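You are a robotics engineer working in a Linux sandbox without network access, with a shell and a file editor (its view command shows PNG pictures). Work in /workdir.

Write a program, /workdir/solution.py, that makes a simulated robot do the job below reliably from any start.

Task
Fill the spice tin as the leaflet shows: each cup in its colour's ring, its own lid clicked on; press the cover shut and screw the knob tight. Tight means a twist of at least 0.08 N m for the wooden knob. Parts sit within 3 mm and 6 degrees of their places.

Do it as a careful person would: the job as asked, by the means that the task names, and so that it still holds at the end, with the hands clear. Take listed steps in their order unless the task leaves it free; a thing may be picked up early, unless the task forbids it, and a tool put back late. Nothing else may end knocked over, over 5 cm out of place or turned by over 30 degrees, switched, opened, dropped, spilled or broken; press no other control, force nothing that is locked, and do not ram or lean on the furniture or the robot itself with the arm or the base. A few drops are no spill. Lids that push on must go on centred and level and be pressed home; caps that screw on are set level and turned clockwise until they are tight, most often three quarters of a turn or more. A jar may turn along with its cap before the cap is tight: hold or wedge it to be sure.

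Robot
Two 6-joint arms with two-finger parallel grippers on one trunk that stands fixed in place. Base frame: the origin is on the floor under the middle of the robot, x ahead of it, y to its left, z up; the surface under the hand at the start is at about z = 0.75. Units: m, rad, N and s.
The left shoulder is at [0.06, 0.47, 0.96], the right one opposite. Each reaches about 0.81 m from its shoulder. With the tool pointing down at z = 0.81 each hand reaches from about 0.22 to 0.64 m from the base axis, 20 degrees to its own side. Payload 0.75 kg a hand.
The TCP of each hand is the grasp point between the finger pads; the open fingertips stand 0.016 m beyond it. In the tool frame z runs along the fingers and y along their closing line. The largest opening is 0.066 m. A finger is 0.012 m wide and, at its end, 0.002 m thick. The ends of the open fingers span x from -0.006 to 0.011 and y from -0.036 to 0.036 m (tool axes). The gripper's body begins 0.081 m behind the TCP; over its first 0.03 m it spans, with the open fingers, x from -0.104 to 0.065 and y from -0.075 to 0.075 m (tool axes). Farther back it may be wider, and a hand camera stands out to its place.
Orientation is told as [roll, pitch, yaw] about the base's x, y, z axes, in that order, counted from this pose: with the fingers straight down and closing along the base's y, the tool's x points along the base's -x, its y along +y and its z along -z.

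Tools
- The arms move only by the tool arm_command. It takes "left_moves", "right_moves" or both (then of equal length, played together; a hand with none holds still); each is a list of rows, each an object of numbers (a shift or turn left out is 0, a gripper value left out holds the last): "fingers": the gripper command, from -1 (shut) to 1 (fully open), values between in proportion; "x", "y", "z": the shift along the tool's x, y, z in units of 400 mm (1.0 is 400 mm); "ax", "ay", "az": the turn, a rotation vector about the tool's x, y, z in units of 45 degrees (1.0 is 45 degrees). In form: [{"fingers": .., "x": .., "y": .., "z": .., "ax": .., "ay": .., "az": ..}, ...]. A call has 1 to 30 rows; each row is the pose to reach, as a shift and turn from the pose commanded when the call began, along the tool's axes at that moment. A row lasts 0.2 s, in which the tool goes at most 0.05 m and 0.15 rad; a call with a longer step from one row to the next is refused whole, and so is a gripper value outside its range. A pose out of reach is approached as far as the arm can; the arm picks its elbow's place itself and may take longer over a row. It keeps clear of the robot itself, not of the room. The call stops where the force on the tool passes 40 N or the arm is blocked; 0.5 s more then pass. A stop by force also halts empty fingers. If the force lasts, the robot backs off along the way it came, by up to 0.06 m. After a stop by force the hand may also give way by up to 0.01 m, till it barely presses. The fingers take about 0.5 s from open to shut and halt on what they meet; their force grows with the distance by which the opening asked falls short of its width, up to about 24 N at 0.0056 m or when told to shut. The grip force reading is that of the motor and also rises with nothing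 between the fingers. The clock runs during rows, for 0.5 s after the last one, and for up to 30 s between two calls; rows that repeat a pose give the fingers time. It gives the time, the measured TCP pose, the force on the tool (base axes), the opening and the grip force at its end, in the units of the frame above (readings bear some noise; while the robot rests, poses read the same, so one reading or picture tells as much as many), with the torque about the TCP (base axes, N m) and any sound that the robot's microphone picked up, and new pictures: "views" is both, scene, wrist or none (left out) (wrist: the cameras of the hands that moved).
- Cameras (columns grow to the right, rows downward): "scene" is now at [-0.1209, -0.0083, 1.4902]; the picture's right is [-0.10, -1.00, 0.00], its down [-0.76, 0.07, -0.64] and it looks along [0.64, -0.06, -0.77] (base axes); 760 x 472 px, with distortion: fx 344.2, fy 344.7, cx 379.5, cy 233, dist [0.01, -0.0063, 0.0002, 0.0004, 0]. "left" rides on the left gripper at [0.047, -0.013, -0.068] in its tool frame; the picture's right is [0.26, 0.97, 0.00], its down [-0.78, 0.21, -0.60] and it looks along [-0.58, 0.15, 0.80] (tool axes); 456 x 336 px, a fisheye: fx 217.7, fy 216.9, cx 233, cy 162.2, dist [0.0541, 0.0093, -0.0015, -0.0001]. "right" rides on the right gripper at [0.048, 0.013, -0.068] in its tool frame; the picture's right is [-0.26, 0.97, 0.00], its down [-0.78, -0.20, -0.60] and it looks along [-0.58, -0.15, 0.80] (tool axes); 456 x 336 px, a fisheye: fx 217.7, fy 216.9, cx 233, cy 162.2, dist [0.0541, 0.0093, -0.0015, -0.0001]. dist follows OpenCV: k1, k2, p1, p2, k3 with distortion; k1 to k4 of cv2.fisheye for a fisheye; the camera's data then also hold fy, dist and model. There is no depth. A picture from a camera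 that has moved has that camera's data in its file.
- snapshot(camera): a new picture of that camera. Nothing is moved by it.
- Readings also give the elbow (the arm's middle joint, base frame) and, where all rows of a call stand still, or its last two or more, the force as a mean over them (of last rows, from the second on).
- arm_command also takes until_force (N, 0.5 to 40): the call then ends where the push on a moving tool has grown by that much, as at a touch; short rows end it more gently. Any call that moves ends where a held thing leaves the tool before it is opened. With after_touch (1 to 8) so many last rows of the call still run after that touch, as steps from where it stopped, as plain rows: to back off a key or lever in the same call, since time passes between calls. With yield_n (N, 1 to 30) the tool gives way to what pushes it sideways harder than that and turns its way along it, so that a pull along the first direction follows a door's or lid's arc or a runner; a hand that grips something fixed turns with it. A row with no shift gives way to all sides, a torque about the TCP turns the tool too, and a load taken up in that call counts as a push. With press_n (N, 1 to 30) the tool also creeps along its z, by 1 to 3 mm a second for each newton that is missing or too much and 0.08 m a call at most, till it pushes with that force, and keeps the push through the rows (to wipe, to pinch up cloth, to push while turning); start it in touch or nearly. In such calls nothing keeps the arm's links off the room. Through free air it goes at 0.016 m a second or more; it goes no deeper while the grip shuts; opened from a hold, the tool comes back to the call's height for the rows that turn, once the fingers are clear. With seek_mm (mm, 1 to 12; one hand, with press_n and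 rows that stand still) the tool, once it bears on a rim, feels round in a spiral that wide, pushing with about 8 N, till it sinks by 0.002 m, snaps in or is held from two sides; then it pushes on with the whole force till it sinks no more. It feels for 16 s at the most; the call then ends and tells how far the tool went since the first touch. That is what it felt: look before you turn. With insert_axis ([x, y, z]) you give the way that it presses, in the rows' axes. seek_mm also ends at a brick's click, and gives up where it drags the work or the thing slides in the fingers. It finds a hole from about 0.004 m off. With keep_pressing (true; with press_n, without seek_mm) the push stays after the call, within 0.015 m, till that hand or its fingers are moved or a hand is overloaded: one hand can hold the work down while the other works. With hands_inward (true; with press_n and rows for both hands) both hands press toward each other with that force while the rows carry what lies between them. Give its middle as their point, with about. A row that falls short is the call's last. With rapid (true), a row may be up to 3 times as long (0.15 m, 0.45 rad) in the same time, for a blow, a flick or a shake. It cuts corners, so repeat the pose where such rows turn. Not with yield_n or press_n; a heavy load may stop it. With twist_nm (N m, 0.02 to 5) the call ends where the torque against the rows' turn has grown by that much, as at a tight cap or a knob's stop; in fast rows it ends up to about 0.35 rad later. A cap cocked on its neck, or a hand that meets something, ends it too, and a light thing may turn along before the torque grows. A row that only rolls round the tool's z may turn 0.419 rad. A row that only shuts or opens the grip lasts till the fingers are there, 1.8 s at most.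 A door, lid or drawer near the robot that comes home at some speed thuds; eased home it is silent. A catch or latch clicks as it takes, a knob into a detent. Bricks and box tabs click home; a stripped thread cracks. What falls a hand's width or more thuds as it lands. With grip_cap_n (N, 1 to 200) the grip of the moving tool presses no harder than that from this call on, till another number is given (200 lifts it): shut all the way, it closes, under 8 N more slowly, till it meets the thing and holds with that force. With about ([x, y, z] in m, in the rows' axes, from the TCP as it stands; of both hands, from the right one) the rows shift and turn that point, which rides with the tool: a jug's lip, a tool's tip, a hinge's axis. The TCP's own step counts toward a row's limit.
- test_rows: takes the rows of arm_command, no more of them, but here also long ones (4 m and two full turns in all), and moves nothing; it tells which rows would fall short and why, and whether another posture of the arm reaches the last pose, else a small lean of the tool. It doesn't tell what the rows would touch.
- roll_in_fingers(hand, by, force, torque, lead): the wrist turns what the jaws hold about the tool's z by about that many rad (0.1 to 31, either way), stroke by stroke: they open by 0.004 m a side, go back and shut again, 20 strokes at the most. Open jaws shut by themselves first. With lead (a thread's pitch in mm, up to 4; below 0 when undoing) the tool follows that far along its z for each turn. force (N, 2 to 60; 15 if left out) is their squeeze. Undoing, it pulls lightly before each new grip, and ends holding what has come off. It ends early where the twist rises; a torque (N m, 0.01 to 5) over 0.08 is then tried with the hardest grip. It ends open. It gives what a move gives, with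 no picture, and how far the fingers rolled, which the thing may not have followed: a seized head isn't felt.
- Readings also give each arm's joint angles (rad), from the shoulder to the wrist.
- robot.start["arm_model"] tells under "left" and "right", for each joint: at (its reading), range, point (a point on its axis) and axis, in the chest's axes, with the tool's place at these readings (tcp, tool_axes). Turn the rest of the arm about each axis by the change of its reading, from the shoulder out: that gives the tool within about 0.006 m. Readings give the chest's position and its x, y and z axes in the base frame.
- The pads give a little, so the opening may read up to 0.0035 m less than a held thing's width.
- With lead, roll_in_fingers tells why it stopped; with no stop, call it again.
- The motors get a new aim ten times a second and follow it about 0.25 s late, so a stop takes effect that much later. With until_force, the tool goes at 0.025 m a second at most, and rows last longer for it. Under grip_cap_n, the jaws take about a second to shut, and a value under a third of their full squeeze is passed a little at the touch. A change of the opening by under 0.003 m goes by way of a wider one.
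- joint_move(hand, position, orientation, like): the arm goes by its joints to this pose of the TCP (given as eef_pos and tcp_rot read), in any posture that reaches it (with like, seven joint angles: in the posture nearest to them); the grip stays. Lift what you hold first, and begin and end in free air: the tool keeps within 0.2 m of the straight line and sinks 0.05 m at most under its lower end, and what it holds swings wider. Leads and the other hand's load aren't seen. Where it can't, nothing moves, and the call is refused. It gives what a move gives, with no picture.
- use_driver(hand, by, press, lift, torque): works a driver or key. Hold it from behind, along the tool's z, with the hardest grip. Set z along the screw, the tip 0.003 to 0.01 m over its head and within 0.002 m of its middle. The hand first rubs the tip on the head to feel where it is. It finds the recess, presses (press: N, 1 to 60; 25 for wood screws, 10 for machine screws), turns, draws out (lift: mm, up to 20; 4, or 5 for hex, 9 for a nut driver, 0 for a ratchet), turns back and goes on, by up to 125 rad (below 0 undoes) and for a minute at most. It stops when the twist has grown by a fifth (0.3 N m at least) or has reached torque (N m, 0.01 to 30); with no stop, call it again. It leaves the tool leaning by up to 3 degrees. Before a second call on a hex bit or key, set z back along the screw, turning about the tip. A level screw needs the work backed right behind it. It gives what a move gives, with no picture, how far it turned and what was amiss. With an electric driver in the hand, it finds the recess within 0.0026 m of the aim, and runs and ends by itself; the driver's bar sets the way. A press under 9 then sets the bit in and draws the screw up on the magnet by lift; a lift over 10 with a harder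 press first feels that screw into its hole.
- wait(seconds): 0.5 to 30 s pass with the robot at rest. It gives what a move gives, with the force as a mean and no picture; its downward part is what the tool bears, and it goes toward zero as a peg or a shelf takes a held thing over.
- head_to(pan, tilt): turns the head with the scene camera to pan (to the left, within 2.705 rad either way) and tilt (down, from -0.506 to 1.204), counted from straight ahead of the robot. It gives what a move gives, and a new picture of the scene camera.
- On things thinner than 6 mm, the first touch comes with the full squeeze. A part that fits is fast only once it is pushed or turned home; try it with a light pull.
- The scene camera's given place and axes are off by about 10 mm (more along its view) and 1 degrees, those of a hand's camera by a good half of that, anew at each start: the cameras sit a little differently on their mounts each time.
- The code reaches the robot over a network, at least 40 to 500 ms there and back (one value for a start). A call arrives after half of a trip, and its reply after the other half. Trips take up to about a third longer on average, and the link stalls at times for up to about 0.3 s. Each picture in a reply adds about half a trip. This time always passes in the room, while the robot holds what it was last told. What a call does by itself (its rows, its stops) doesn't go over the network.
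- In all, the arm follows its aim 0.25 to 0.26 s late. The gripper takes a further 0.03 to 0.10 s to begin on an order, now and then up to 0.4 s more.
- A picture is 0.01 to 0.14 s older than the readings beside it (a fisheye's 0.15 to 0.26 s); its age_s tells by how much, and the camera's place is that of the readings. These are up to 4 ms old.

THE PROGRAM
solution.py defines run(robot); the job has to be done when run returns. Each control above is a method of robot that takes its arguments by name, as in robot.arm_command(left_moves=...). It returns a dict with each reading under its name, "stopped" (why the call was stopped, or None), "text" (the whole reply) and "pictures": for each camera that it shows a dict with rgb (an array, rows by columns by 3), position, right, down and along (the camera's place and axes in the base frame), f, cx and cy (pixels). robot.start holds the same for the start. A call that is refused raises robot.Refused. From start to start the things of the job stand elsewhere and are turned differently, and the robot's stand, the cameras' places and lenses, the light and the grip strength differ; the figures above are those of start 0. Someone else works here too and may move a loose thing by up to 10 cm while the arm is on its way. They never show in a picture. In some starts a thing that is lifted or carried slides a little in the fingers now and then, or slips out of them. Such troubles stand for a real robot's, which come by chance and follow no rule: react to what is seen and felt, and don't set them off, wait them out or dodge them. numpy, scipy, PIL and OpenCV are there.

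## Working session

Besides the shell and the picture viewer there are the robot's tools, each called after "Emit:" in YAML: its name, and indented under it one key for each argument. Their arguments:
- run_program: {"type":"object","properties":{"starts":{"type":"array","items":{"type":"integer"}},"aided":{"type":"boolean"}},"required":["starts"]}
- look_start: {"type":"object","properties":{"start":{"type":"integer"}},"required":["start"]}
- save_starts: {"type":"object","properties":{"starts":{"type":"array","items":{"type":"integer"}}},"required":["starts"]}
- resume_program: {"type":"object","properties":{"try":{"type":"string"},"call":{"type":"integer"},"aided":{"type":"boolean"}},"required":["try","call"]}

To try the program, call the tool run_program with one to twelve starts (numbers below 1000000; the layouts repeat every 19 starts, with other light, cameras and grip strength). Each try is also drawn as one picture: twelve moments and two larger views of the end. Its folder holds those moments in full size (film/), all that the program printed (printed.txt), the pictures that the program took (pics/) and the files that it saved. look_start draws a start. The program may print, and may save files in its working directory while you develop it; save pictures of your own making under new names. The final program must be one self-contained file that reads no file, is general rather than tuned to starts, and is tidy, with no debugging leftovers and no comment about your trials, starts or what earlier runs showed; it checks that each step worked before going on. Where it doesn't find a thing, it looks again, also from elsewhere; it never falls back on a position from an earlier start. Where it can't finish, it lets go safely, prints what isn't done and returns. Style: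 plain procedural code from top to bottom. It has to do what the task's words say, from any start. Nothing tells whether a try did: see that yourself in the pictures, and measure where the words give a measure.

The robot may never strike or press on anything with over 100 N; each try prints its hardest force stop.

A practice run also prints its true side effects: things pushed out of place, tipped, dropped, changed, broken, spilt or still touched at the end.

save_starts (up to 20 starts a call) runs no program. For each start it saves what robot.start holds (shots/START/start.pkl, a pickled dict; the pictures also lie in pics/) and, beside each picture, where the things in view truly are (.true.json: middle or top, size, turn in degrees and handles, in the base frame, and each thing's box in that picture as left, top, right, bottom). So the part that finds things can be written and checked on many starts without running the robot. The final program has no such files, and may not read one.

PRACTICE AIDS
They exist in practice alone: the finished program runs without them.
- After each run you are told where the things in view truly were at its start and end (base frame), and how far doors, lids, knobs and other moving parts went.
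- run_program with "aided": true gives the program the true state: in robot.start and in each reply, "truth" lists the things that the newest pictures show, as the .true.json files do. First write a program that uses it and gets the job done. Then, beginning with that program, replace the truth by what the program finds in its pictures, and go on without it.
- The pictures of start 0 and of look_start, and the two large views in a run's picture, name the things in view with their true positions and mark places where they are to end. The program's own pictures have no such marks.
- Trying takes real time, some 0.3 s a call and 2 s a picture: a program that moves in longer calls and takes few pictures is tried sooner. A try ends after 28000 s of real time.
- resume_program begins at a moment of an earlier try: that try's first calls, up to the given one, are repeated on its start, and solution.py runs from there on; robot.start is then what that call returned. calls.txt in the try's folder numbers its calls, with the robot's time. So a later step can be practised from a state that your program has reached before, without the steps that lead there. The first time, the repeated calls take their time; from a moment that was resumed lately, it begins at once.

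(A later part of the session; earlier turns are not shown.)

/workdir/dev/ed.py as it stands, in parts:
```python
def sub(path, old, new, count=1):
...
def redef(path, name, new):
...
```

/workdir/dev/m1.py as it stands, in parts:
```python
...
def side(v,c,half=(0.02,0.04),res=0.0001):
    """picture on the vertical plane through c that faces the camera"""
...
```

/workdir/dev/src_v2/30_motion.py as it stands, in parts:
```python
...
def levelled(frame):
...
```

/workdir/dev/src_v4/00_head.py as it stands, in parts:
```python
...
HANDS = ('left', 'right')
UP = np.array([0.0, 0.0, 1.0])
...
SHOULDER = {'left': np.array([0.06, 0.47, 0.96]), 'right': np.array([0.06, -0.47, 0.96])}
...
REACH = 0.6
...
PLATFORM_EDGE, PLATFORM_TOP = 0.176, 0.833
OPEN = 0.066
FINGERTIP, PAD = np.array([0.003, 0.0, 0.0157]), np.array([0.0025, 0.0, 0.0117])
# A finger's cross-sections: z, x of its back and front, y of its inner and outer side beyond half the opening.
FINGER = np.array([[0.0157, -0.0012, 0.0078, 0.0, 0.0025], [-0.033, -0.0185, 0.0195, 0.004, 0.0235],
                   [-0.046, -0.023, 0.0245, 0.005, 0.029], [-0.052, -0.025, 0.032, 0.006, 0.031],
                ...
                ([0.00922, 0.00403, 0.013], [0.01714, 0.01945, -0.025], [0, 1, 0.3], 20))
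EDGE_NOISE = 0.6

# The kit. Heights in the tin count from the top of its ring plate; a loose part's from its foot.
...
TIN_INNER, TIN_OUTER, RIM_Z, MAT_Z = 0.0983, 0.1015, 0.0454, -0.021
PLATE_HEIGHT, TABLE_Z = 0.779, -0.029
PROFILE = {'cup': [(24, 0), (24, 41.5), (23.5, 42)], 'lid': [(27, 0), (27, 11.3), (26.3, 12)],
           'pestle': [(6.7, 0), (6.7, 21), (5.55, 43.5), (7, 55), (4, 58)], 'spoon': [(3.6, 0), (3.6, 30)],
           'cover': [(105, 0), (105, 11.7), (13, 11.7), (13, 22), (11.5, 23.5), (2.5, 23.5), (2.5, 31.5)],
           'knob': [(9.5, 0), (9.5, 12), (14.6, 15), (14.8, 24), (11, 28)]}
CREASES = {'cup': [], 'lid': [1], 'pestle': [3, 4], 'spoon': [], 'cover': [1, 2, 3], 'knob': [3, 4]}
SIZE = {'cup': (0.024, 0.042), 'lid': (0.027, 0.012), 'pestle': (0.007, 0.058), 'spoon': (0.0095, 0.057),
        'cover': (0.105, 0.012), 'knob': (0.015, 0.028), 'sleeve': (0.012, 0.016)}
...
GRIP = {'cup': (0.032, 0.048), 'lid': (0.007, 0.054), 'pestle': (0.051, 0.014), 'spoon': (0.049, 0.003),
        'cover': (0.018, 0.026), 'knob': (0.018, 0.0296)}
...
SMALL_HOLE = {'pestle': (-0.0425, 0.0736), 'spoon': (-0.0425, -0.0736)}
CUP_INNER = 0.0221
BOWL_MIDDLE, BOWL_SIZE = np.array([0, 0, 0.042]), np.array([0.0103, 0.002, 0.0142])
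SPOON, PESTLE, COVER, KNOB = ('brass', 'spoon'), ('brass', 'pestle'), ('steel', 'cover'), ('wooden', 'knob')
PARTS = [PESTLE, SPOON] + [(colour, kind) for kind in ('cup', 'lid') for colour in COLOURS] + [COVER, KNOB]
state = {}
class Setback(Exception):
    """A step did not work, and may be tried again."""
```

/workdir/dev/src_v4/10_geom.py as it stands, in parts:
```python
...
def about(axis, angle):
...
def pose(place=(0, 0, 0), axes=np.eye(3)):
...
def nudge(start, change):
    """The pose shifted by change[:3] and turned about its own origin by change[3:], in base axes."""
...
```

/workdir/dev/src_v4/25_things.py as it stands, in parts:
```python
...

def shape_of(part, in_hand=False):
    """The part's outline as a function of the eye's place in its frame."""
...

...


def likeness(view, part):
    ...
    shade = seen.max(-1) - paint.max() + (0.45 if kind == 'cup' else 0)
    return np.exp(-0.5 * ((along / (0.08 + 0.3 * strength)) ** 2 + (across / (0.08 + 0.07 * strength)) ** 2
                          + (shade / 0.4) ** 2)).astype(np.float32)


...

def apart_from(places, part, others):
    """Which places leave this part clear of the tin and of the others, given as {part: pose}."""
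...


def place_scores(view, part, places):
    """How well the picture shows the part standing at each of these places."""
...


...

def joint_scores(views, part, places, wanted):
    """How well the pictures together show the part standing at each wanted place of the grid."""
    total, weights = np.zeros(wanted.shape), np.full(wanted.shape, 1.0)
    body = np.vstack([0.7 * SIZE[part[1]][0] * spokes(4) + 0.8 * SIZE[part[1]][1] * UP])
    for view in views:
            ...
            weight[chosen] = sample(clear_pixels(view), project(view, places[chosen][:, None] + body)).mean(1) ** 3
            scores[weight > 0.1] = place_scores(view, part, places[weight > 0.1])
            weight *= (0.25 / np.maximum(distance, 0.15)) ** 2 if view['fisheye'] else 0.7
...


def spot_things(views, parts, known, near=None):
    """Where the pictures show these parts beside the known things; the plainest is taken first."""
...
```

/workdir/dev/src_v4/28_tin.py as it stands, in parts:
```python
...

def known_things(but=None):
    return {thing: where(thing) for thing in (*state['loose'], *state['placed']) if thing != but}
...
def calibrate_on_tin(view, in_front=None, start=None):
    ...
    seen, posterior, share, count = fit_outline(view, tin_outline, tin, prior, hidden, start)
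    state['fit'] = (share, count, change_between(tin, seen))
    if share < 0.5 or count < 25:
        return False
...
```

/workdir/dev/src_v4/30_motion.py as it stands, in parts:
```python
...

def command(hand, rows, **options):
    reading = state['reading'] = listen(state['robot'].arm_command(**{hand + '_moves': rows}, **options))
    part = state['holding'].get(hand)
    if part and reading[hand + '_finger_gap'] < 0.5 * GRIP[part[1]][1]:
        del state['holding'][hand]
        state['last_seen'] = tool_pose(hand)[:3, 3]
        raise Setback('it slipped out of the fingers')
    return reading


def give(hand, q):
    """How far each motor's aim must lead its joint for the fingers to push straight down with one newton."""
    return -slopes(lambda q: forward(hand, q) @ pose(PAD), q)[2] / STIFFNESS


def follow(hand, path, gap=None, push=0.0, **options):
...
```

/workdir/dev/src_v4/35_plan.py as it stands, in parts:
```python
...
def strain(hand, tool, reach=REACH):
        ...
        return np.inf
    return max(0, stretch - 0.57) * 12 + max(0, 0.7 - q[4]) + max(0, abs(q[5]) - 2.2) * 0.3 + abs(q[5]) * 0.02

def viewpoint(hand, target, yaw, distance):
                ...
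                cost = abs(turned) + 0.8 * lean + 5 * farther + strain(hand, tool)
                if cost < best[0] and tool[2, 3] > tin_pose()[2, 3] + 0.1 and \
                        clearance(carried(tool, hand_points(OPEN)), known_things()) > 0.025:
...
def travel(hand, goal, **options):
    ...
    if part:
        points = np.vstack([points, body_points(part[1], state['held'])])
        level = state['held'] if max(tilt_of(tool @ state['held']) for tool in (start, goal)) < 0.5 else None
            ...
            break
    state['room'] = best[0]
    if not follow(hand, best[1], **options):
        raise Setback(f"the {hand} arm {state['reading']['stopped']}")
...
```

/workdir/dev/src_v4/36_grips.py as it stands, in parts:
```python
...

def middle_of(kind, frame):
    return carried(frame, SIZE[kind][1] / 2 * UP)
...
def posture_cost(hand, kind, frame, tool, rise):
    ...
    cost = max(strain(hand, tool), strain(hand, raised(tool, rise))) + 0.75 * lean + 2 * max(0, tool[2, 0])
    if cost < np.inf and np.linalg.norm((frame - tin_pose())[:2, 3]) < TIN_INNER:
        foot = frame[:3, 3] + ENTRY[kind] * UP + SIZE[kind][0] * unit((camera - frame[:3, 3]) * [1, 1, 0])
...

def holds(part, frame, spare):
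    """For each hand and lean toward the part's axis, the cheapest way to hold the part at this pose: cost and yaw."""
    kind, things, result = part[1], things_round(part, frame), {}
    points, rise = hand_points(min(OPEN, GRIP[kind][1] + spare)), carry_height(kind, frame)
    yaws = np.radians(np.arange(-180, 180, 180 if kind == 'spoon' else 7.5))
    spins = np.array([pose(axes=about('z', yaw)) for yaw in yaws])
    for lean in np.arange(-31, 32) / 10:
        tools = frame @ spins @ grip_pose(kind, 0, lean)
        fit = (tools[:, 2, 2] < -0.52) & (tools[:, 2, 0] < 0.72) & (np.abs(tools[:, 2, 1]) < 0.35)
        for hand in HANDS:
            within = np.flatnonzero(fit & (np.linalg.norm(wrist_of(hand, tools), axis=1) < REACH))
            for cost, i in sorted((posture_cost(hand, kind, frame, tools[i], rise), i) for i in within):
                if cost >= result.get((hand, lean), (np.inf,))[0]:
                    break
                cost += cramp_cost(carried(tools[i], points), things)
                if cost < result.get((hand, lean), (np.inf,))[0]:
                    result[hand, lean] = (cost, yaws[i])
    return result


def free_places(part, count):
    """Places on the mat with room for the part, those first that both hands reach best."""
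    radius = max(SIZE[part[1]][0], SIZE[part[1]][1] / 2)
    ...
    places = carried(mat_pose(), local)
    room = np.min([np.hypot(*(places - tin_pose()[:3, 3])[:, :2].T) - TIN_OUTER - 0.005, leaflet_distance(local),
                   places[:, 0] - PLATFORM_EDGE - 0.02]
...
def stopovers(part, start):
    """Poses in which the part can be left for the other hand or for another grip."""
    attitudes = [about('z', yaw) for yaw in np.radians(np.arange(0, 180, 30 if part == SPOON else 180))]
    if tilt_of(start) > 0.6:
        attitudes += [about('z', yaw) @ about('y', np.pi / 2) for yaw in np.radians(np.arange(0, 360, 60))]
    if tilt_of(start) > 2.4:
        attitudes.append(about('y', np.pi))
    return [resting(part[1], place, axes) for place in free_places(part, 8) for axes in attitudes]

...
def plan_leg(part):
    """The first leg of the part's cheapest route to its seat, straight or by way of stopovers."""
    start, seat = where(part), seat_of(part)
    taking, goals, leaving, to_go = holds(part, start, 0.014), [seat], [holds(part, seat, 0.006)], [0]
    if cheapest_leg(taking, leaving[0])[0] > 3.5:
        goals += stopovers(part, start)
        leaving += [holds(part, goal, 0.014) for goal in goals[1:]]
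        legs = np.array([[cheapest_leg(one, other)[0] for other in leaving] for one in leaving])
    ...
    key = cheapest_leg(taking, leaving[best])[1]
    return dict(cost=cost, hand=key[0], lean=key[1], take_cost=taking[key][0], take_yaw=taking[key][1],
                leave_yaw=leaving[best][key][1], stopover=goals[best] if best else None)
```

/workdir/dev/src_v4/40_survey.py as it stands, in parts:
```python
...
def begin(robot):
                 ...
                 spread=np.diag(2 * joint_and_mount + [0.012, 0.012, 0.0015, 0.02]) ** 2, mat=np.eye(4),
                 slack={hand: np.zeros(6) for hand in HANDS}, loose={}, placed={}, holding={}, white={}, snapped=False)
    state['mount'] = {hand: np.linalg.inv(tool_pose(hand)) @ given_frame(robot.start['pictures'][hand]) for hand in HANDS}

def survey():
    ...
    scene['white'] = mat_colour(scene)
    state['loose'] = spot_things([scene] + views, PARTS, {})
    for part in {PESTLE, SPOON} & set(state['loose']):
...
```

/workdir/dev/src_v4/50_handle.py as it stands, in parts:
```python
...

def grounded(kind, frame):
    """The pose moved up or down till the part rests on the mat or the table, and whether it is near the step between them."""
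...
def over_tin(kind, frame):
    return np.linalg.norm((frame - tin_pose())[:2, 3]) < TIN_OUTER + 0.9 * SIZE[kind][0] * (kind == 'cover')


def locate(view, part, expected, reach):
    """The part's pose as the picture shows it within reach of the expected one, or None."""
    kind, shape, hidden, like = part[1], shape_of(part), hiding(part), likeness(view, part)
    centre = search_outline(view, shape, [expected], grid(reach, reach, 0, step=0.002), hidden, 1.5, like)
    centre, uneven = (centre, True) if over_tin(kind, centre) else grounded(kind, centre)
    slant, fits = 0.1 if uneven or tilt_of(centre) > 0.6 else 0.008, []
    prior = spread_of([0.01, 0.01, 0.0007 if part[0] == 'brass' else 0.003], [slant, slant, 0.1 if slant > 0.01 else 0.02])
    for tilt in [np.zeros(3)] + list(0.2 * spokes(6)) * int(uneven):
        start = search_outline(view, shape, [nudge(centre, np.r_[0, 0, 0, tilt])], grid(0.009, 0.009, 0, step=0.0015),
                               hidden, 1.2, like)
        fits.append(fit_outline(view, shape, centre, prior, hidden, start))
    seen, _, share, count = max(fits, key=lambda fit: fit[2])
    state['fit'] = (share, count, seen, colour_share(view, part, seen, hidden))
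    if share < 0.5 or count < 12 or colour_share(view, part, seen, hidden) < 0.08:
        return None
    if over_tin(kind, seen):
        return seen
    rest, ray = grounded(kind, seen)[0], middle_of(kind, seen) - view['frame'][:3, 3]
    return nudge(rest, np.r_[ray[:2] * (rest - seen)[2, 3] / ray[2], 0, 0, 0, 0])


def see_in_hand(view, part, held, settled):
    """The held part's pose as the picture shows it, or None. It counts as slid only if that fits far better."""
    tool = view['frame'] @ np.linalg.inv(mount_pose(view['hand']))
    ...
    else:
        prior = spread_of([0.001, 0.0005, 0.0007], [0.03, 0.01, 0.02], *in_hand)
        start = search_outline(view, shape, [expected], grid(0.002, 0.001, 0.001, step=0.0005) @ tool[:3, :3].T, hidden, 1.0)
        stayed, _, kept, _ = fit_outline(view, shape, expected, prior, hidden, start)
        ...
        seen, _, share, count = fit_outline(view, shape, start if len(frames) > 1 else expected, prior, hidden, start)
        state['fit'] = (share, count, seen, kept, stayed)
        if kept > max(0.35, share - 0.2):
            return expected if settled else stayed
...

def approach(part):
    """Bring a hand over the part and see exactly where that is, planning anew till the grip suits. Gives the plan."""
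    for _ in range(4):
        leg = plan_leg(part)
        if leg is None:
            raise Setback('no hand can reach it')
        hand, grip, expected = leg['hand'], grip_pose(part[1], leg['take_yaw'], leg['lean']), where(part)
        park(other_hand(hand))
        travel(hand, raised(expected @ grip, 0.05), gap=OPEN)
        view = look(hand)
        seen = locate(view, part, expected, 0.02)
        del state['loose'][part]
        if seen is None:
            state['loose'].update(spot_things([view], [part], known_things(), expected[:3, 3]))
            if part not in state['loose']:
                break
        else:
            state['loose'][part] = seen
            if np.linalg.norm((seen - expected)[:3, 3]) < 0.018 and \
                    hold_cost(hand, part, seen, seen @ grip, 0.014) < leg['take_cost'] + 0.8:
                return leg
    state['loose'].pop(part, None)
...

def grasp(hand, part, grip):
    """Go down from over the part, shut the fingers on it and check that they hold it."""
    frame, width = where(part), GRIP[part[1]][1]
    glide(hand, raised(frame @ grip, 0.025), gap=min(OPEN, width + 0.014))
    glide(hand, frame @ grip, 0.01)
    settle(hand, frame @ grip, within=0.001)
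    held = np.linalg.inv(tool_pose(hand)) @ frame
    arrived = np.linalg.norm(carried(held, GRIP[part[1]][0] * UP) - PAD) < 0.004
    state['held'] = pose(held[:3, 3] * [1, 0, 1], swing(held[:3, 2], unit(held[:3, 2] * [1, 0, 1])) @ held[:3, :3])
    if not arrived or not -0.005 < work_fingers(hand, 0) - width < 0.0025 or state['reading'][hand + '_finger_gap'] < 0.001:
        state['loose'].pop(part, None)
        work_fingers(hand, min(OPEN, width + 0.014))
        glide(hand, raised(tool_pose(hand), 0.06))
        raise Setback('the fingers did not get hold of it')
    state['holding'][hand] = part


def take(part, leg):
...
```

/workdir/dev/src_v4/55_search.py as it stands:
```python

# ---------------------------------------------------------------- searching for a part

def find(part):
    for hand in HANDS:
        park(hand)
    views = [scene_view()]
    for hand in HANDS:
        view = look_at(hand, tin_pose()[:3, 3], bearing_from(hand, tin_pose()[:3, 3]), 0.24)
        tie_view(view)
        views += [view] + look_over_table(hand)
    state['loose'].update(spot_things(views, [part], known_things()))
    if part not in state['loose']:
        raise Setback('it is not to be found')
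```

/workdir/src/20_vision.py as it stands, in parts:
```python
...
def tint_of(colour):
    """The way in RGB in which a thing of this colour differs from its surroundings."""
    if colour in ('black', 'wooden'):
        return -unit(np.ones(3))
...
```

```bash
cd /workdir && python - <<'E'
exec(open('dev/ed.py').read())
# ---- head
sub('00_head.py',"'spoon': [], 'cover'","'spoon': [1], 'cover'")
sub('00_head.py',"BOWL_MIDDLE, BOWL_SIZE = np.array([0, 0, 0.042]), np.array([0.0103, 0.002, 0.0142])\n",
"""# The spoon's bowl is a dish: its profile, the squeezed axes that make it oval, and the middle of its rim.
BOWL = [(15.5, 0), (13.3, 2.2), (5.4, 4)]
BOWL_AXES, BOWL_MIDDLE = np.array([[0.6, 0, 0], [0, 0, 1], [0, 1, 0]]), np.array([0, -0.002, 0.0413])
""")
sub('00_head.py',"EDGE_NOISE = 0.6\n","# How exactly an edge is seen (pixels), and the share of a part's outline that must lie on edges for it to count as seen.\nEDGE_NOISE, SEEN = 0.6, 0.5\n")
sub('20_vision.py',"if colour in ('black', 'wooden'):","if colour == 'black':")
# ---- things
redef('25_things.py','shape_of','''
def bowl_outline(eye):
    rows = lathe(np.array(BOWL) / 1000, np.linalg.solve(BOWL_AXES, eye - BOWL_MIDDLE), 'brass')
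    rows = np.hstack([rows[:, :3] @ BOWL_AXES.T + BOWL_MIDDLE, rows[:, 3:6] @ BOWL_AXES.T,
                      rows[:, 6:9] @ np.linalg.inv(BOWL_AXES), rows[:, 9:]])
    return rows[rows[:, 2] > 0.032]


def shape_of(part, in_hand=False, in_sleeve=False):
    """The part's outline as a function of the eye's place in its frame."""
    colour, kind = part
    tint = None if part == KNOB or in_hand and colour != 'brass' else colour

    def outline(eye):
        rows = lathe(np.array(PROFILE[kind]) / 1000, eye, tint, CREASES[kind])
        if kind == 'cup':
            mouth = circle(CUP_INNER, SIZE[kind][1])
            rows = np.vstack([rows, mouth[mouth[:, 6:9] @ unit(eye - SIZE[kind][1] * UP) > -0.15]])
        if kind == 'spoon':
            rows = np.vstack([rows, bowl_outline(eye)])
        return rows[rows[:, 2] > 0.02] if in_sleeve else rows
    return outline


def body_points(kind, frame):
    if kind == 'cover':
        return corners_of(frame, SIZE[kind][0], 0, SIZE[kind][1])
    profile = np.array(PROFILE[kind] + [(3.5, 57)] * (kind == 'spoon')) / 1000
    return carried(frame, np.vstack([radius * spokes(24) + z * UP for radius, z in profile]))


def middle_of(kind, frame):
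    return carried(frame, SIZE[kind][1] / 2 * UP)


def resting(kind, place, axes):
    """The part turned like this, with its middle over this place and its lowest point on it."""
    frame = pose(place - axes @ (SIZE[kind][1] / 2 * UP), axes)
    return raised(frame, place[2] - body_points(kind, frame)[:, 2].min())
''')
for n in ('body_points','middle_of','resting'): redef('36_grips.py',n,'')
sub('25_things.py','''    return np.exp(-0.5 * ((along / (0.08 + 0.3 * strength)) ** 2 + (across / (0.08 + 0.07 * strength)) ** 2
                          + (shade / 0.4) ** 2)).astype(np.float32)''','''    unlike = (along / (0.08 + 0.3 * strength)) ** 2 + (across / (0.08 + 0.07 * strength)) ** 2 + (shade / 0.4) ** 2
    return np.exp(-unlike * (0.15 if part == KNOB else 0.5)).astype(np.float32)''')
redef('25_things.py','upright','''
def upright(kind):
    """The axes of a part that stands as the kit is laid out: the spoon's bowl broad across the mat's y."""
    return mat_pose()[:3, :3] @ about('z', -np.pi / 2 if kind == 'spoon' else 0)


def attitudes(kind):
    """The ways in which a part may have come to rest."""
    if kind in ('lid', 'cover'):
        return [upright(kind)]
    turns = [about('z', yaw) for yaw in np.radians(np.arange(0, 360, 20))]
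    lying = [axes @ about('y', 1.4 if kind == 'knob' else np.pi / 2) @ about('z', np.pi / 2) for axes in turns]
    standing = [axes @ upright(kind) for axes in (turns[::2] if kind == 'spoon' else turns[:1])]
    return standing + lying + [about('y', np.pi)] * (kind == 'knob')
''')
redef('25_things.py','apart_from','''
def off_centre(places):
    """How far these places lie from the tin's axis."""
    return np.linalg.norm((places - tin_pose()[:3, 3])[..., :2], axis=-1)


def apart_from(places, part, others):
    """Which places leave this part clear of the others, given as {part: pose}."""
    free = np.ones(places.shape[:-1], bool)
    for other, frame in others.items():
        if other[1] != 'sleeve' and other != part:
            free &= (np.linalg.norm((places - middle_of(other[1], frame))[..., :2], axis=-1)
                     > SIZE[part[1]][0] + SIZE[other[1]][0] - 0.012)
    return free


def beside_tin(places, kind):
    return off_centre(places) > TIN_OUTER + SIZE[kind][0] - 0.008
''')
redef('25_things.py','place_scores','''
def place_scores(view, part, axes, places):
    """How well the picture shows the part resting at each of these places, turned like this."""
    like, scores, (radius, height) = likeness(view, part), np.zeros(len(places)), SIZE[part[1]]
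    stance, eye = resting(part[1], np.zeros(3), axes), view['frame'][:3, 3]
    shape = shape_of(part, in_sleeve=part[0] == 'brass' and tilt_of(stance) < 0.6)
    body = carried(stance, np.vstack([0.6 * radius * spokes(5) + z * height * UP for z in (0.5, 0.8)]))
    pixels = project(view, places[:, None] + body)
    likely = np.flatnonzero((sample(like, pixels) * sample(clear_pixels(view), pixels)).mean(1) > 0.12)
    cells = np.unique((places[likely] / (0.2 * (eye[2] - tin_pose()[2, 3]) + 0.015)).round(), axis=0, return_inverse=True)[1].ravel()
    for cell in np.unique(cells):
        chosen = likely[cells == cell]
        middle = places[chosen].mean(0)
        frame = pose(middle) @ stance
        blur = 0.6 if not view['fisheye'] else 1.0 if np.linalg.norm(middle - eye) > 0.21 else 1.5
        scores[chosen] = outline_scores(view, shape(carried(np.linalg.inv(frame), eye)), frame, places[chosen] - middle, blur, like)
    return scores
''')
redef('25_things.py','without','''
def without(view, things, tin=True):
    """The picture with the robot's platform, these things and the tin left out."""
    view = dict(view, clear=clear_pixels(view).copy())
    if tin:
        paint_out(view, corners_of(tin_pose(), TIN_OUTER + 0.002, MAT_Z, RIM_Z))
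    for y in np.arange(-0.8, 0.8, 0.05):
        paint_out(view, grid(0.03, 0.03, 0, step=0.03) + [PLATFORM_EDGE - 0.025, y, PLATFORM_TOP])
    for (_, kind), frame in things.items():
        paint_out(view, corners_of(frame, SIZE[kind][0], 0, SIZE[kind][1]))
    return view
''')
sub('25_things.py','''def joint_scores(views, part, places, wanted):
    """How well the pictures together show the part standing at each wanted place of the grid."""''','''def joint_scores(views, part, axes, places, wanted):
    """How well the pictures together show the part resting at each wanted place of the grid."""''')
sub('25_things.py',"body = np.vstack([0.7 * SIZE[part[1]][0] * spokes(4) + 0.8 * SIZE[part[1]][1] * UP])",
 "body = carried(resting(part[1], np.zeros(3), axes), 0.7 * SIZE[part[1]][0] * spokes(4) + 0.8 * SIZE[part[1]][1] * UP)")
sub('25_things.py',"place_scores(view, part, places[weight > 0.1])","place_scores(view, part, axes, places[weight > 0.1])")
redef('25_things.py','spot_things','''
def best_place(scores, places):
    return places[np.unravel_index(scores.argmax(), scores.shape)]


def spot_things(views):
    """Where the pictures show the parts standing on the table; the plainest is taken first."""
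    places, free = table_places()
    masked, found = [without(view, {}) for view in views], {}
    first = {part: joint_scores(masked, part, upright(part[1]), places, free & beside_tin(places, part[1])) for part in PARTS}
    while first:
        part = max(first, key=lambda part: (first[part] * apart_from(places, part, found)).max())
        rough = first.pop(part) * apart_from(places, part, found)
        scores = joint_scores(masked, part, upright(part[1]), places, rough > max(0.05, 0.4 * rough.max()))
        if scores.max() > 0.13:
            found[part] = pose(best_place(scores, places), upright(part[1]))
            for view in masked:
                paint_out(view, corners_of(found[part], SIZE[part[1]][0], 0, SIZE[part[1]][1]))
    return found
''')
sub('25_things.py','''def known_things(but=None):''','''def doubt(part, frame):
    """Take note that a loose part is no longer surely known, and may be near this pose."""
    if part not in state['placed']:
        state['loose'][part] = frame
        state['unsure'].add(part)


def known_things(but=None):''')
sub('25_things.py',"    state['fit'] = (share, count, change_between(tin, seen))\n","")
# ---- motion
redef('30_motion.py','command','''
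def command(hand, rows, **options):
    """Play these rows, and mind that what the hand holds is still there."""
    try:
        reading = state['reading'] = listen(state['robot'].arm_command(**{hand + '_moves': rows}, **options))
    except state['robot'].Refused as refusal:
        raise Setback(f'a move was refused: {refusal}')
    part = state['holding'].get(hand)
    if part and ('left the tool' in str(reading['stopped']) or reading[hand + '_finger_gap'] < 0.5 * GRIP[part[1]][1] - 0.002):
        del state['holding'][hand]
        frame = tool_pose(hand) @ state['held']
        doubt(part, raised(frame, tin_pose()[2, 3] + MAT_Z - frame[2, 3]))
        raise Setback('it slipped out of the fingers')
    return reading
''')
# ---- plan
sub('35_plan.py',"    return max(0, stretch - 0.57) * 12 + max(0, 0.7 - q[4]) + max(0, abs(q[5]) - 2.2) * 0.3 + abs(q[5]) * 0.02",
"""    return (np.interp(stretch, [0.57, 0.585, 0.6], [0, 0.18, 0.9]) + max(0, 0.7 - q[4])
            + max(0, abs(q[5]) - 2.2) * 0.3 + abs(q[5]) * 0.02)""")
sub('35_plan.py',"tool[2, 3] > tin_pose()[2, 3] + 0.1 and","tool[2, 3] > tin_pose()[2, 3] + min(0.1, distance - 0.11) and")
sub('35_plan.py',"    state['room'] = best[0]\n","")
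# ---- grips
redef('36_grips.py','holds','''
def holds(part, frame, spare):
    """The cheapest way to hold the part at this pose, as cost and yaw, for each hand, lean toward its axis and side.

    Only the spoon has sides: the other parts are round."""
    kind, things, result = part[1], things_round(part, frame), {}
    points, rise = hand_points(min(OPEN, GRIP[kind][1] + spare)), carry_height(kind, frame)
    yaws = np.radians(np.arange(-180, 180, 180 if kind == 'spoon' else 7.5))
    spins = np.array([pose(axes=about('z', yaw)) for yaw in yaws])
    for lean in np.arange(-31, 32) / 10:
        tools = frame @ spins @ grip_pose(kind, 0, lean)
        fit = (tools[:, 2, 2] < -0.52) & (tools[:, 2, 0] < 0.72) & (np.abs(tools[:, 2, 1]) < 0.35)
        for hand in HANDS:
            within = np.flatnonzero(fit & (np.linalg.norm(wrist_of(hand, tools), axis=1) < REACH))
            for cost, i in sorted((posture_cost(hand, kind, frame, tools[i], rise), i) for i in within):
                way = (hand, lean, i if kind == 'spoon' else 0)
                if cost < result.get(way, (np.inf,))[0]:
                    cost += cramp_cost(carried(tools[i], points), things)
                if cost < result.get(way, (np.inf,))[0]:
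                    result[way] = (cost, yaws[i])
    return result
''')
sub('36_grips.py',"np.arange(0, 180, 30 if part == SPOON else 180)","np.arange(0, 360, 30 if part == SPOON else 360)")
sub('36_grips.py',"""    attitudes = [about('z', yaw)""","""    turns = [about('z', yaw)""")
sub('36_grips.py',"        attitudes += [about","        turns += [about")
sub('36_grips.py',"        attitudes.append(","        turns.append(")
sub('36_grips.py',"for axes in attitudes]","for axes in turns]")
sub('36_grips.py',"""    start, seat = where(part), seat_of(part)
    taking, goals, leaving, to_go = holds(part, start, 0.014), [seat], [holds(part, seat, 0.006)], [0]
""","""    start, seat = where(part), seat_of(part)
    goals, leaving, to_go = [seat], [holds(part, seat, 0.006)], [0]
    taking = {way: (cost + 0.4 * sum(hand == way[0] and abs(lean - way[1]) < 0.15 for hand, lean in state['failed']), yaw)
              for way, (cost, yaw) in holds(part, start, 0.014).items()}
""")
sub('36_grips.py','''    """The first leg of the part's cheapest route to its seat, straight or by way of stopovers."""''','''    """The first leg of the part's cheapest route to its seat, straight or by way of stopovers. Grips that failed cost more."""''')
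sub('36_grips.py',"return dict(cost=cost, hand=","return dict(hand=")
sub('36_grips.py',"if cost < np.inf and np.linalg.norm((frame - tin_pose())[:2, 3]) < TIN_INNER:","if cost < np.inf and off_centre(frame[:3, 3]) < TIN_INNER:")
sub('36_grips.py',"np.hypot(*(places - tin_pose()[:3, 3])[:, :2].T) - TIN_OUTER","off_centre(places) - TIN_OUTER")
# ---- survey
sub('40_survey.py',"loose={}, placed={}, holding={}, white={}, snapped=False)","loose={}, placed={}, holding={}, white={},\n                 unsure={KNOB}, failed=[], snapped=False, on_stud=False)")
sub('40_survey.py',"spot_things([scene] + views, PARTS, {})","spot_things([scene] + views)")
# ---- handle
redef('50_handle.py','grounded','''
def step_tilt(kind):
    """About how far a part tilts that lies across the mat's edge."""
    return min(0.2, 0.005 / SIZE[kind][0])


def beyond_edge(frame):
    return beyond_mat(carried(np.linalg.inv(mat_pose()), frame[:3, 3]))


def at_step(kind, frame):
    return -0.012 < beyond_edge(frame) < SIZE[kind][0] + 0.012 and kind not in SMALL_HOLE


def grounded(kind, frame):
    """The pose moved up or down till the part rests on the mat or the table. One over the tin stays as it is."""
    if over_tin(kind, frame):
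        return frame
    on_mat = beyond_edge(frame) < 0.012 and not (at_step(kind, frame) and step_tilt(kind) / 2 < tilt_of(frame) < 0.6)
    return raised(frame, mat_pose()[2, 3] + (MAT_Z if on_mat else TABLE_Z) - body_points(kind, frame)[:, 2].min())
''')
sub('50_handle.py',"np.linalg.norm((frame - tin_pose())[:2, 3]) < TIN_OUTER + 0.9","off_centre(frame[:3, 3]) < TIN_OUTER + 0.9")
redef('50_handle.py','locate','''
def locate(view, part, expected, reach):
    """The share of the part's outline that the picture shows within reach of the expected pose, and its pose there."""
    kind, hidden, like, lean = part[1], hiding(part), likeness(view, part), step_tilt(part[1])
    sleeve = state['loose'].get((kind, 'sleeve'))
    shape = shape_of(part, in_sleeve=sleeve is not None and np.linalg.norm((sleeve - expected)[:3, 3]) < 0.02)
    centre = search_outline(view, shape, [expected], grid(reach, reach, 0, step=0.002), hidden, 1.5, like)
    even = tilt_of(centre) < lean / 2 and not over_tin(kind, centre) and not at_step(kind, centre)
    tries = [(levelled(centre), 0.008, 0)] * int(even)
    tries += [(nudge(centre, np.r_[0, 0, 0, tilt]), lean / 2, 0.1 * even) for tilt in (np.zeros(3), *lean * spokes(6))]
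    best = (0.0, expected)
    for frame, slant, handicap in tries:
        if best[0] < 0.65 or not even:
            frame = grounded(kind, frame)
            prior = spread_of([0.01, 0.01, 0.0015 if part[0] == 'brass' else 0.003], [slant, slant, 2 * slant])
            start = search_outline(view, shape, [frame], grid(0.009, 0.009, 0, step=0.0015), hidden, 1.2, like)
            seen, _, share, count = fit_outline(view, shape, frame, prior, hidden, start)
            if count >= 12 and share - handicap > best[0] and colour_share(view, part, seen, hidden) > 0.08:
                best = (share - handicap, seen)
    share, seen = best
    rest, ray = grounded(kind, seen), middle_of(kind, seen) - view['frame'][:3, 3]
    return share, nudge(rest, np.r_[ray[:2] * (rest - seen)[2, 3] / ray[2], 0, 0, 0, 0])
''')
sub('50_handle.py','''        prior = spread_of([0.001, 0.0005, 0.0007], [0.03, 0.01, 0.02], *in_hand)
''','''        sighted_along = np.r_[unit(middle_of(part[1], expected) - view['frame'][:3, 3] - HOVER * UP), 0, 0, 0]
        prior = spread_of([0.0007, 0.0005, 0.0005], [0.03, 0.01, 0.02], *in_hand) + np.outer(sighted_along, sighted_along) * 0.003 ** 2
''')
sub('50_handle.py',"        state['fit'] = (share, count, seen, kept, stayed)\n","")
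sub('00_head.py',"OPEN = 0.066\n","OPEN = 0.066\n# From how far over its grip a part is sighted.\nHOVER = 0.05\n")
redef('50_handle.py','approach','''
def approach(part):
    """Bring a hand over the part and see exactly where that is, planning anew till the grip suits. Gives the plan."""
    for _ in range(4):
        leg, expected = plan_leg(part), where(part)
        if leg is None:
            doubt(part, expected)
            raise Setback('no hand can reach it')
        hand, grip = leg['hand'], grip_pose(part[1], leg['take_yaw'], leg['lean'])
        park(other_hand(hand))
        travel(hand, raised(expected @ grip, HOVER), gap=OPEN)
        share, seen = locate(look(hand), part, expected, 0.02)
        if share < SEEN:
            break
        state['loose'][part] = seen
        if np.linalg.norm((seen - expected)[:3, 3]) < 0.012 and hold_cost(hand, part, seen, seen @ grip, 0.014) < leg['take_cost'] + 0.8:
            return leg
    state['failed'].append((hand, leg['lean']))
    doubt(part, expected)
    raise Setback('it is not where it was')
''')
redef('50_handle.py','grasp','''
def grasp(hand, part, grip):
    """Go down from over the part, shut the fingers on it and check that they hold it."""
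    frame, width = where(part), GRIP[part[1]][1]
    glide(hand, raised(frame @ grip, 0.025), gap=min(OPEN, width + 0.014))
    glide(hand, frame @ grip, 0.01)
    settle(hand, frame @ grip, within=0.0015)
    held = np.linalg.inv(tool_pose(hand)) @ frame
    arrived = np.linalg.norm(carried(held, GRIP[part[1]][0] * UP) - PAD) < 0.004
    state['held'] = pose(held[:3, 3] * [1, 0, 1], swing(held[:3, 2], unit(held[:3, 2] * [1, 0, 1])) @ held[:3, :3])
    if not arrived or not max(0.001, width - 0.005) < work_fingers(hand, 0) < width + 0.0025:
        doubt(part, frame)
        work_fingers(hand, min(OPEN, width + 0.014))
        glide(hand, raised(tool_pose(hand), 0.06))
        raise Setback('the fingers did not get hold of it')
    state['holding'][hand] = part
''')
open('src/55_search.py','w').write('''

# ---------------------------------------------------------------- searching for a part

def floor_in_tin(places, kind):
    """The height of what a part would rest on at these places in the tin."""
    heights = np.full(places.shape[:-1], tin_pose()[2, 3])
    for other in state['placed']:
        (radius, height), frame = SIZE[other[1]], where(other)
        over = np.linalg.norm((places - frame[:3, 3])[..., :2], axis=-1) < radius + 0.5 * SIZE[kind][0]
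        heights = np.maximum(heights, np.where(over & (other[0] != 'brass'), frame[2, 3] + height, 0))
    return heights


def guesses(views, part, among):
    """The likeliest pose of the part in each attitude, the best first, at the places that pass this test."""
    kind, (places, free) = part[1], table_places()
    others = {other: at for other, at in state['loose'].items() if other[0] != part[0] and other not in state['unsure']}
    inside = off_centre(places) < (0.03 if part == COVER else TIN_INNER - 0.5 * SIZE[kind][0])
    places[inside, 2] = floor_in_tin(places[inside], kind)
    wanted = among(places) & apart_from(places, part, others)
    areas = [(wanted & free & beside_tin(places, kind), [without(view, others) for view in views]),
             (wanted & inside, [without(view, others, tin=False) for view in views])]
    found = []
    for axes in attitudes(kind):
        scores = sum(joint_scores(masked, part, axes, places, area) for area, masked in areas)
        found.append((scores.max(), resting(kind, best_place(scores, places), axes)))
    return [frame for score, frame in sorted(found, key=lambda guess: -guess[0]) if score > 0.08]


def distance_from(places, place):
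    return np.linalg.norm((places - place)[..., :2], axis=-1)


def close_views(place, distance):
    """Pictures of a place from two or three sides, by the nearer hand."""
    hand, views = min(HANDS, key=lambda hand: distance_from(SHOULDER[hand], place)), []
    for turned in (0.6, -0.6, 0):
        view = look_at(hand, place, bearing_from(hand, place) + turned, distance)
        if view:
            tie_view(view)
            views.append(view)
    return views


def examine(part, place):
    """Look closely at a place. If the part is there, note how it lies."""
    views, best = close_views(place, 0.18), (0.0, None)
    for guess in guesses(views, part, lambda places: distance_from(places, place) < 0.035)[:4]:
        fits = sorted((locate(view, part, guess, 0.006) for view in views), key=lambda fit: -fit[0])[:2]
        best = max(best, (np.mean([share for share, _ in fits]), fits[0][1]), key=lambda fit: fit[0])
    if best[0] < SEEN:
        return False
    for other, at in list(state['loose'].items()):
        if other != part and other[0] == part[0] and part in state['loose'] and distance_from(at[:3, 3], best[1][:3, 3]) < 0.02:
            doubt(other, where(part))
    state['loose'][part] = best[1]
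    state['unsure'].discard(part)
    return True


def look_everywhere():
    for hand in HANDS:
        park(hand)
    views = [scene_view()]
    for hand in HANDS:
        view = look_at(hand, tin_pose()[:3, 3], bearing_from(hand, tin_pose()[:3, 3]), 0.24)
        if view:
            tie_view(view)
            views.append(view)
        views += look_over_table(hand)
    return views


def find(part):
    """Find a part anew: where it was last, then round there, then on the whole table."""
    last = middle_of(part[1], where(part)) if part in state['loose'] else None
    tried = [] if last is None else [last]
    if tried and examine(part, last):
        return
    for reach, count in ((0.14, 1), (np.inf, 4))[last is None:]:
        views = look_everywhere() if reach == np.inf else close_views(last, 0.26)
        for _ in range(count):
            best = guesses(views, part, lambda places: np.all(
                [distance_from(places, tried[0] if tried else 0) < reach] + [distance_from(places, place) > 0.025 for place in tried], axis=0))
            if best:
                tried.append(middle_of(part[1], best[0]))
                if examine(part, tried[-1]):
                    return
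    raise Setback('it is not to be found')
''')
E
```

```text
Traceback (most recent call last):
  File "<stdin>", line 146, in <module>
  File "<string>", line 4, in sub
AssertionError: ('missing', 'def known_things(but=None):')
```

```bash
cd /workdir && ls && ls src dev dev/src_v4 && wc -l src/*.py && for f in src/*.py; do b=$(basename $f); echo "== $b"; diff <(grep -o '^def [a-z_0-9]*' dev/src_v4/$b) <(grep -o '^def [a-z_0-9]*' $f); done
```

```text
dev
mont.py
pics
runs
shots
show.py
show2.py
solution.py
src
start0
dev:
ba1.pkl
ba1.py
ba2.py
base.py
build.sh
cache_028_40.pkl
cache_028_53.pkl
cache_030_57.pkl
cache_030_59.pkl
cache_030_60.pkl
cache_030_61.pkl
cache_030_63.pkl
cache_030_64.pkl
cache_030_65.pkl
cache_030_66.pkl
cache_030_68.pkl
cache_030_69.pkl
cache_030_72.pkl
cache_030_74.pkl
cal0.pkl
cal0.py
cam.py
col.py
col2.py
core.py
crop.py
d1.py
d2.py
d3.py
e1.py
e10.py
e11.py
e12.py
e13.py
e14.py
e15.py
e2.py
e3.py
e4.py
e5.py
e6.py
e7.py
e8.py
e9.py
ed.py
ev.sh
fing.py
fing2.py
fit.py
fr.py
fr2.py
fr3.py
fu.py
fu2.py
fu3.py
fu4.py
full.py
g1.py
geo.py
k1.py
kin.py
kn.py
kn2.py
kn3.py
kn4.py
lag.py
lag2.py
lay.pkl
lay.py
lg.py
lib0.py
logger.py
m1.py
m2.py
m3.py
m4.py
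osh.py
pg.py
pg2.py
pg3.py
pl.py
rim.py
sp1.py
sp2.py
sp3.py
sp4.py
sp5.pkl
sp5.py
sp6.py
src_v1
src_v2
src_v3
src_v4
sv.py
sv2.py
t1.py
t2.py
t3.py
t4.py
t5.py
t6.py
t7.py
t8.py
t9.py
tr.py
v1.py
view.py
vp.py

dev/src_v4:
00_head.py
10_geom.py
20_vision.py
25_things.py
28_tin.py
30_motion.py
35_plan.py
36_grips.py
40_survey.py
50_handle.py
55_search.py
60_job.py

src:
00_head.py
10_geom.py
20_vision.py
25_things.py
28_tin.py
30_motion.py
35_plan.py
36_grips.py
40_survey.py
50_handle.py
55_search.py
60_job.py
   69 src/00_head.py
  138 src/10_geom.py
  308 src/20_vision.py
  190 src/25_things.py
   81 src/28_tin.py
  120 src/30_motion.py
   89 src/35_plan.py
  129 src/36_grips.py
   94 src/40_survey.py
  183 src/50_handle.py
   15 src/55_search.py
  261 src/60_job.py
 1677 total
== 00_head.py
== 10_geom.py
== 20_vision.py
== 25_things.py
0a1
> def bowl_outline
1a3,5
> def body_points
> def middle_of
> def resting
5a10
> def attitudes
9a15
> def off_centre
10a17
> def beside_tin
13a21
> def best_place
== 28_tin.py
== 30_motion.py
== 35_plan.py
== 36_grips.py
4,6d3
< def body_points
< def middle_of
< def resting
== 40_survey.py
== 50_handle.py
== 55_search.py
== 60_job.py
```

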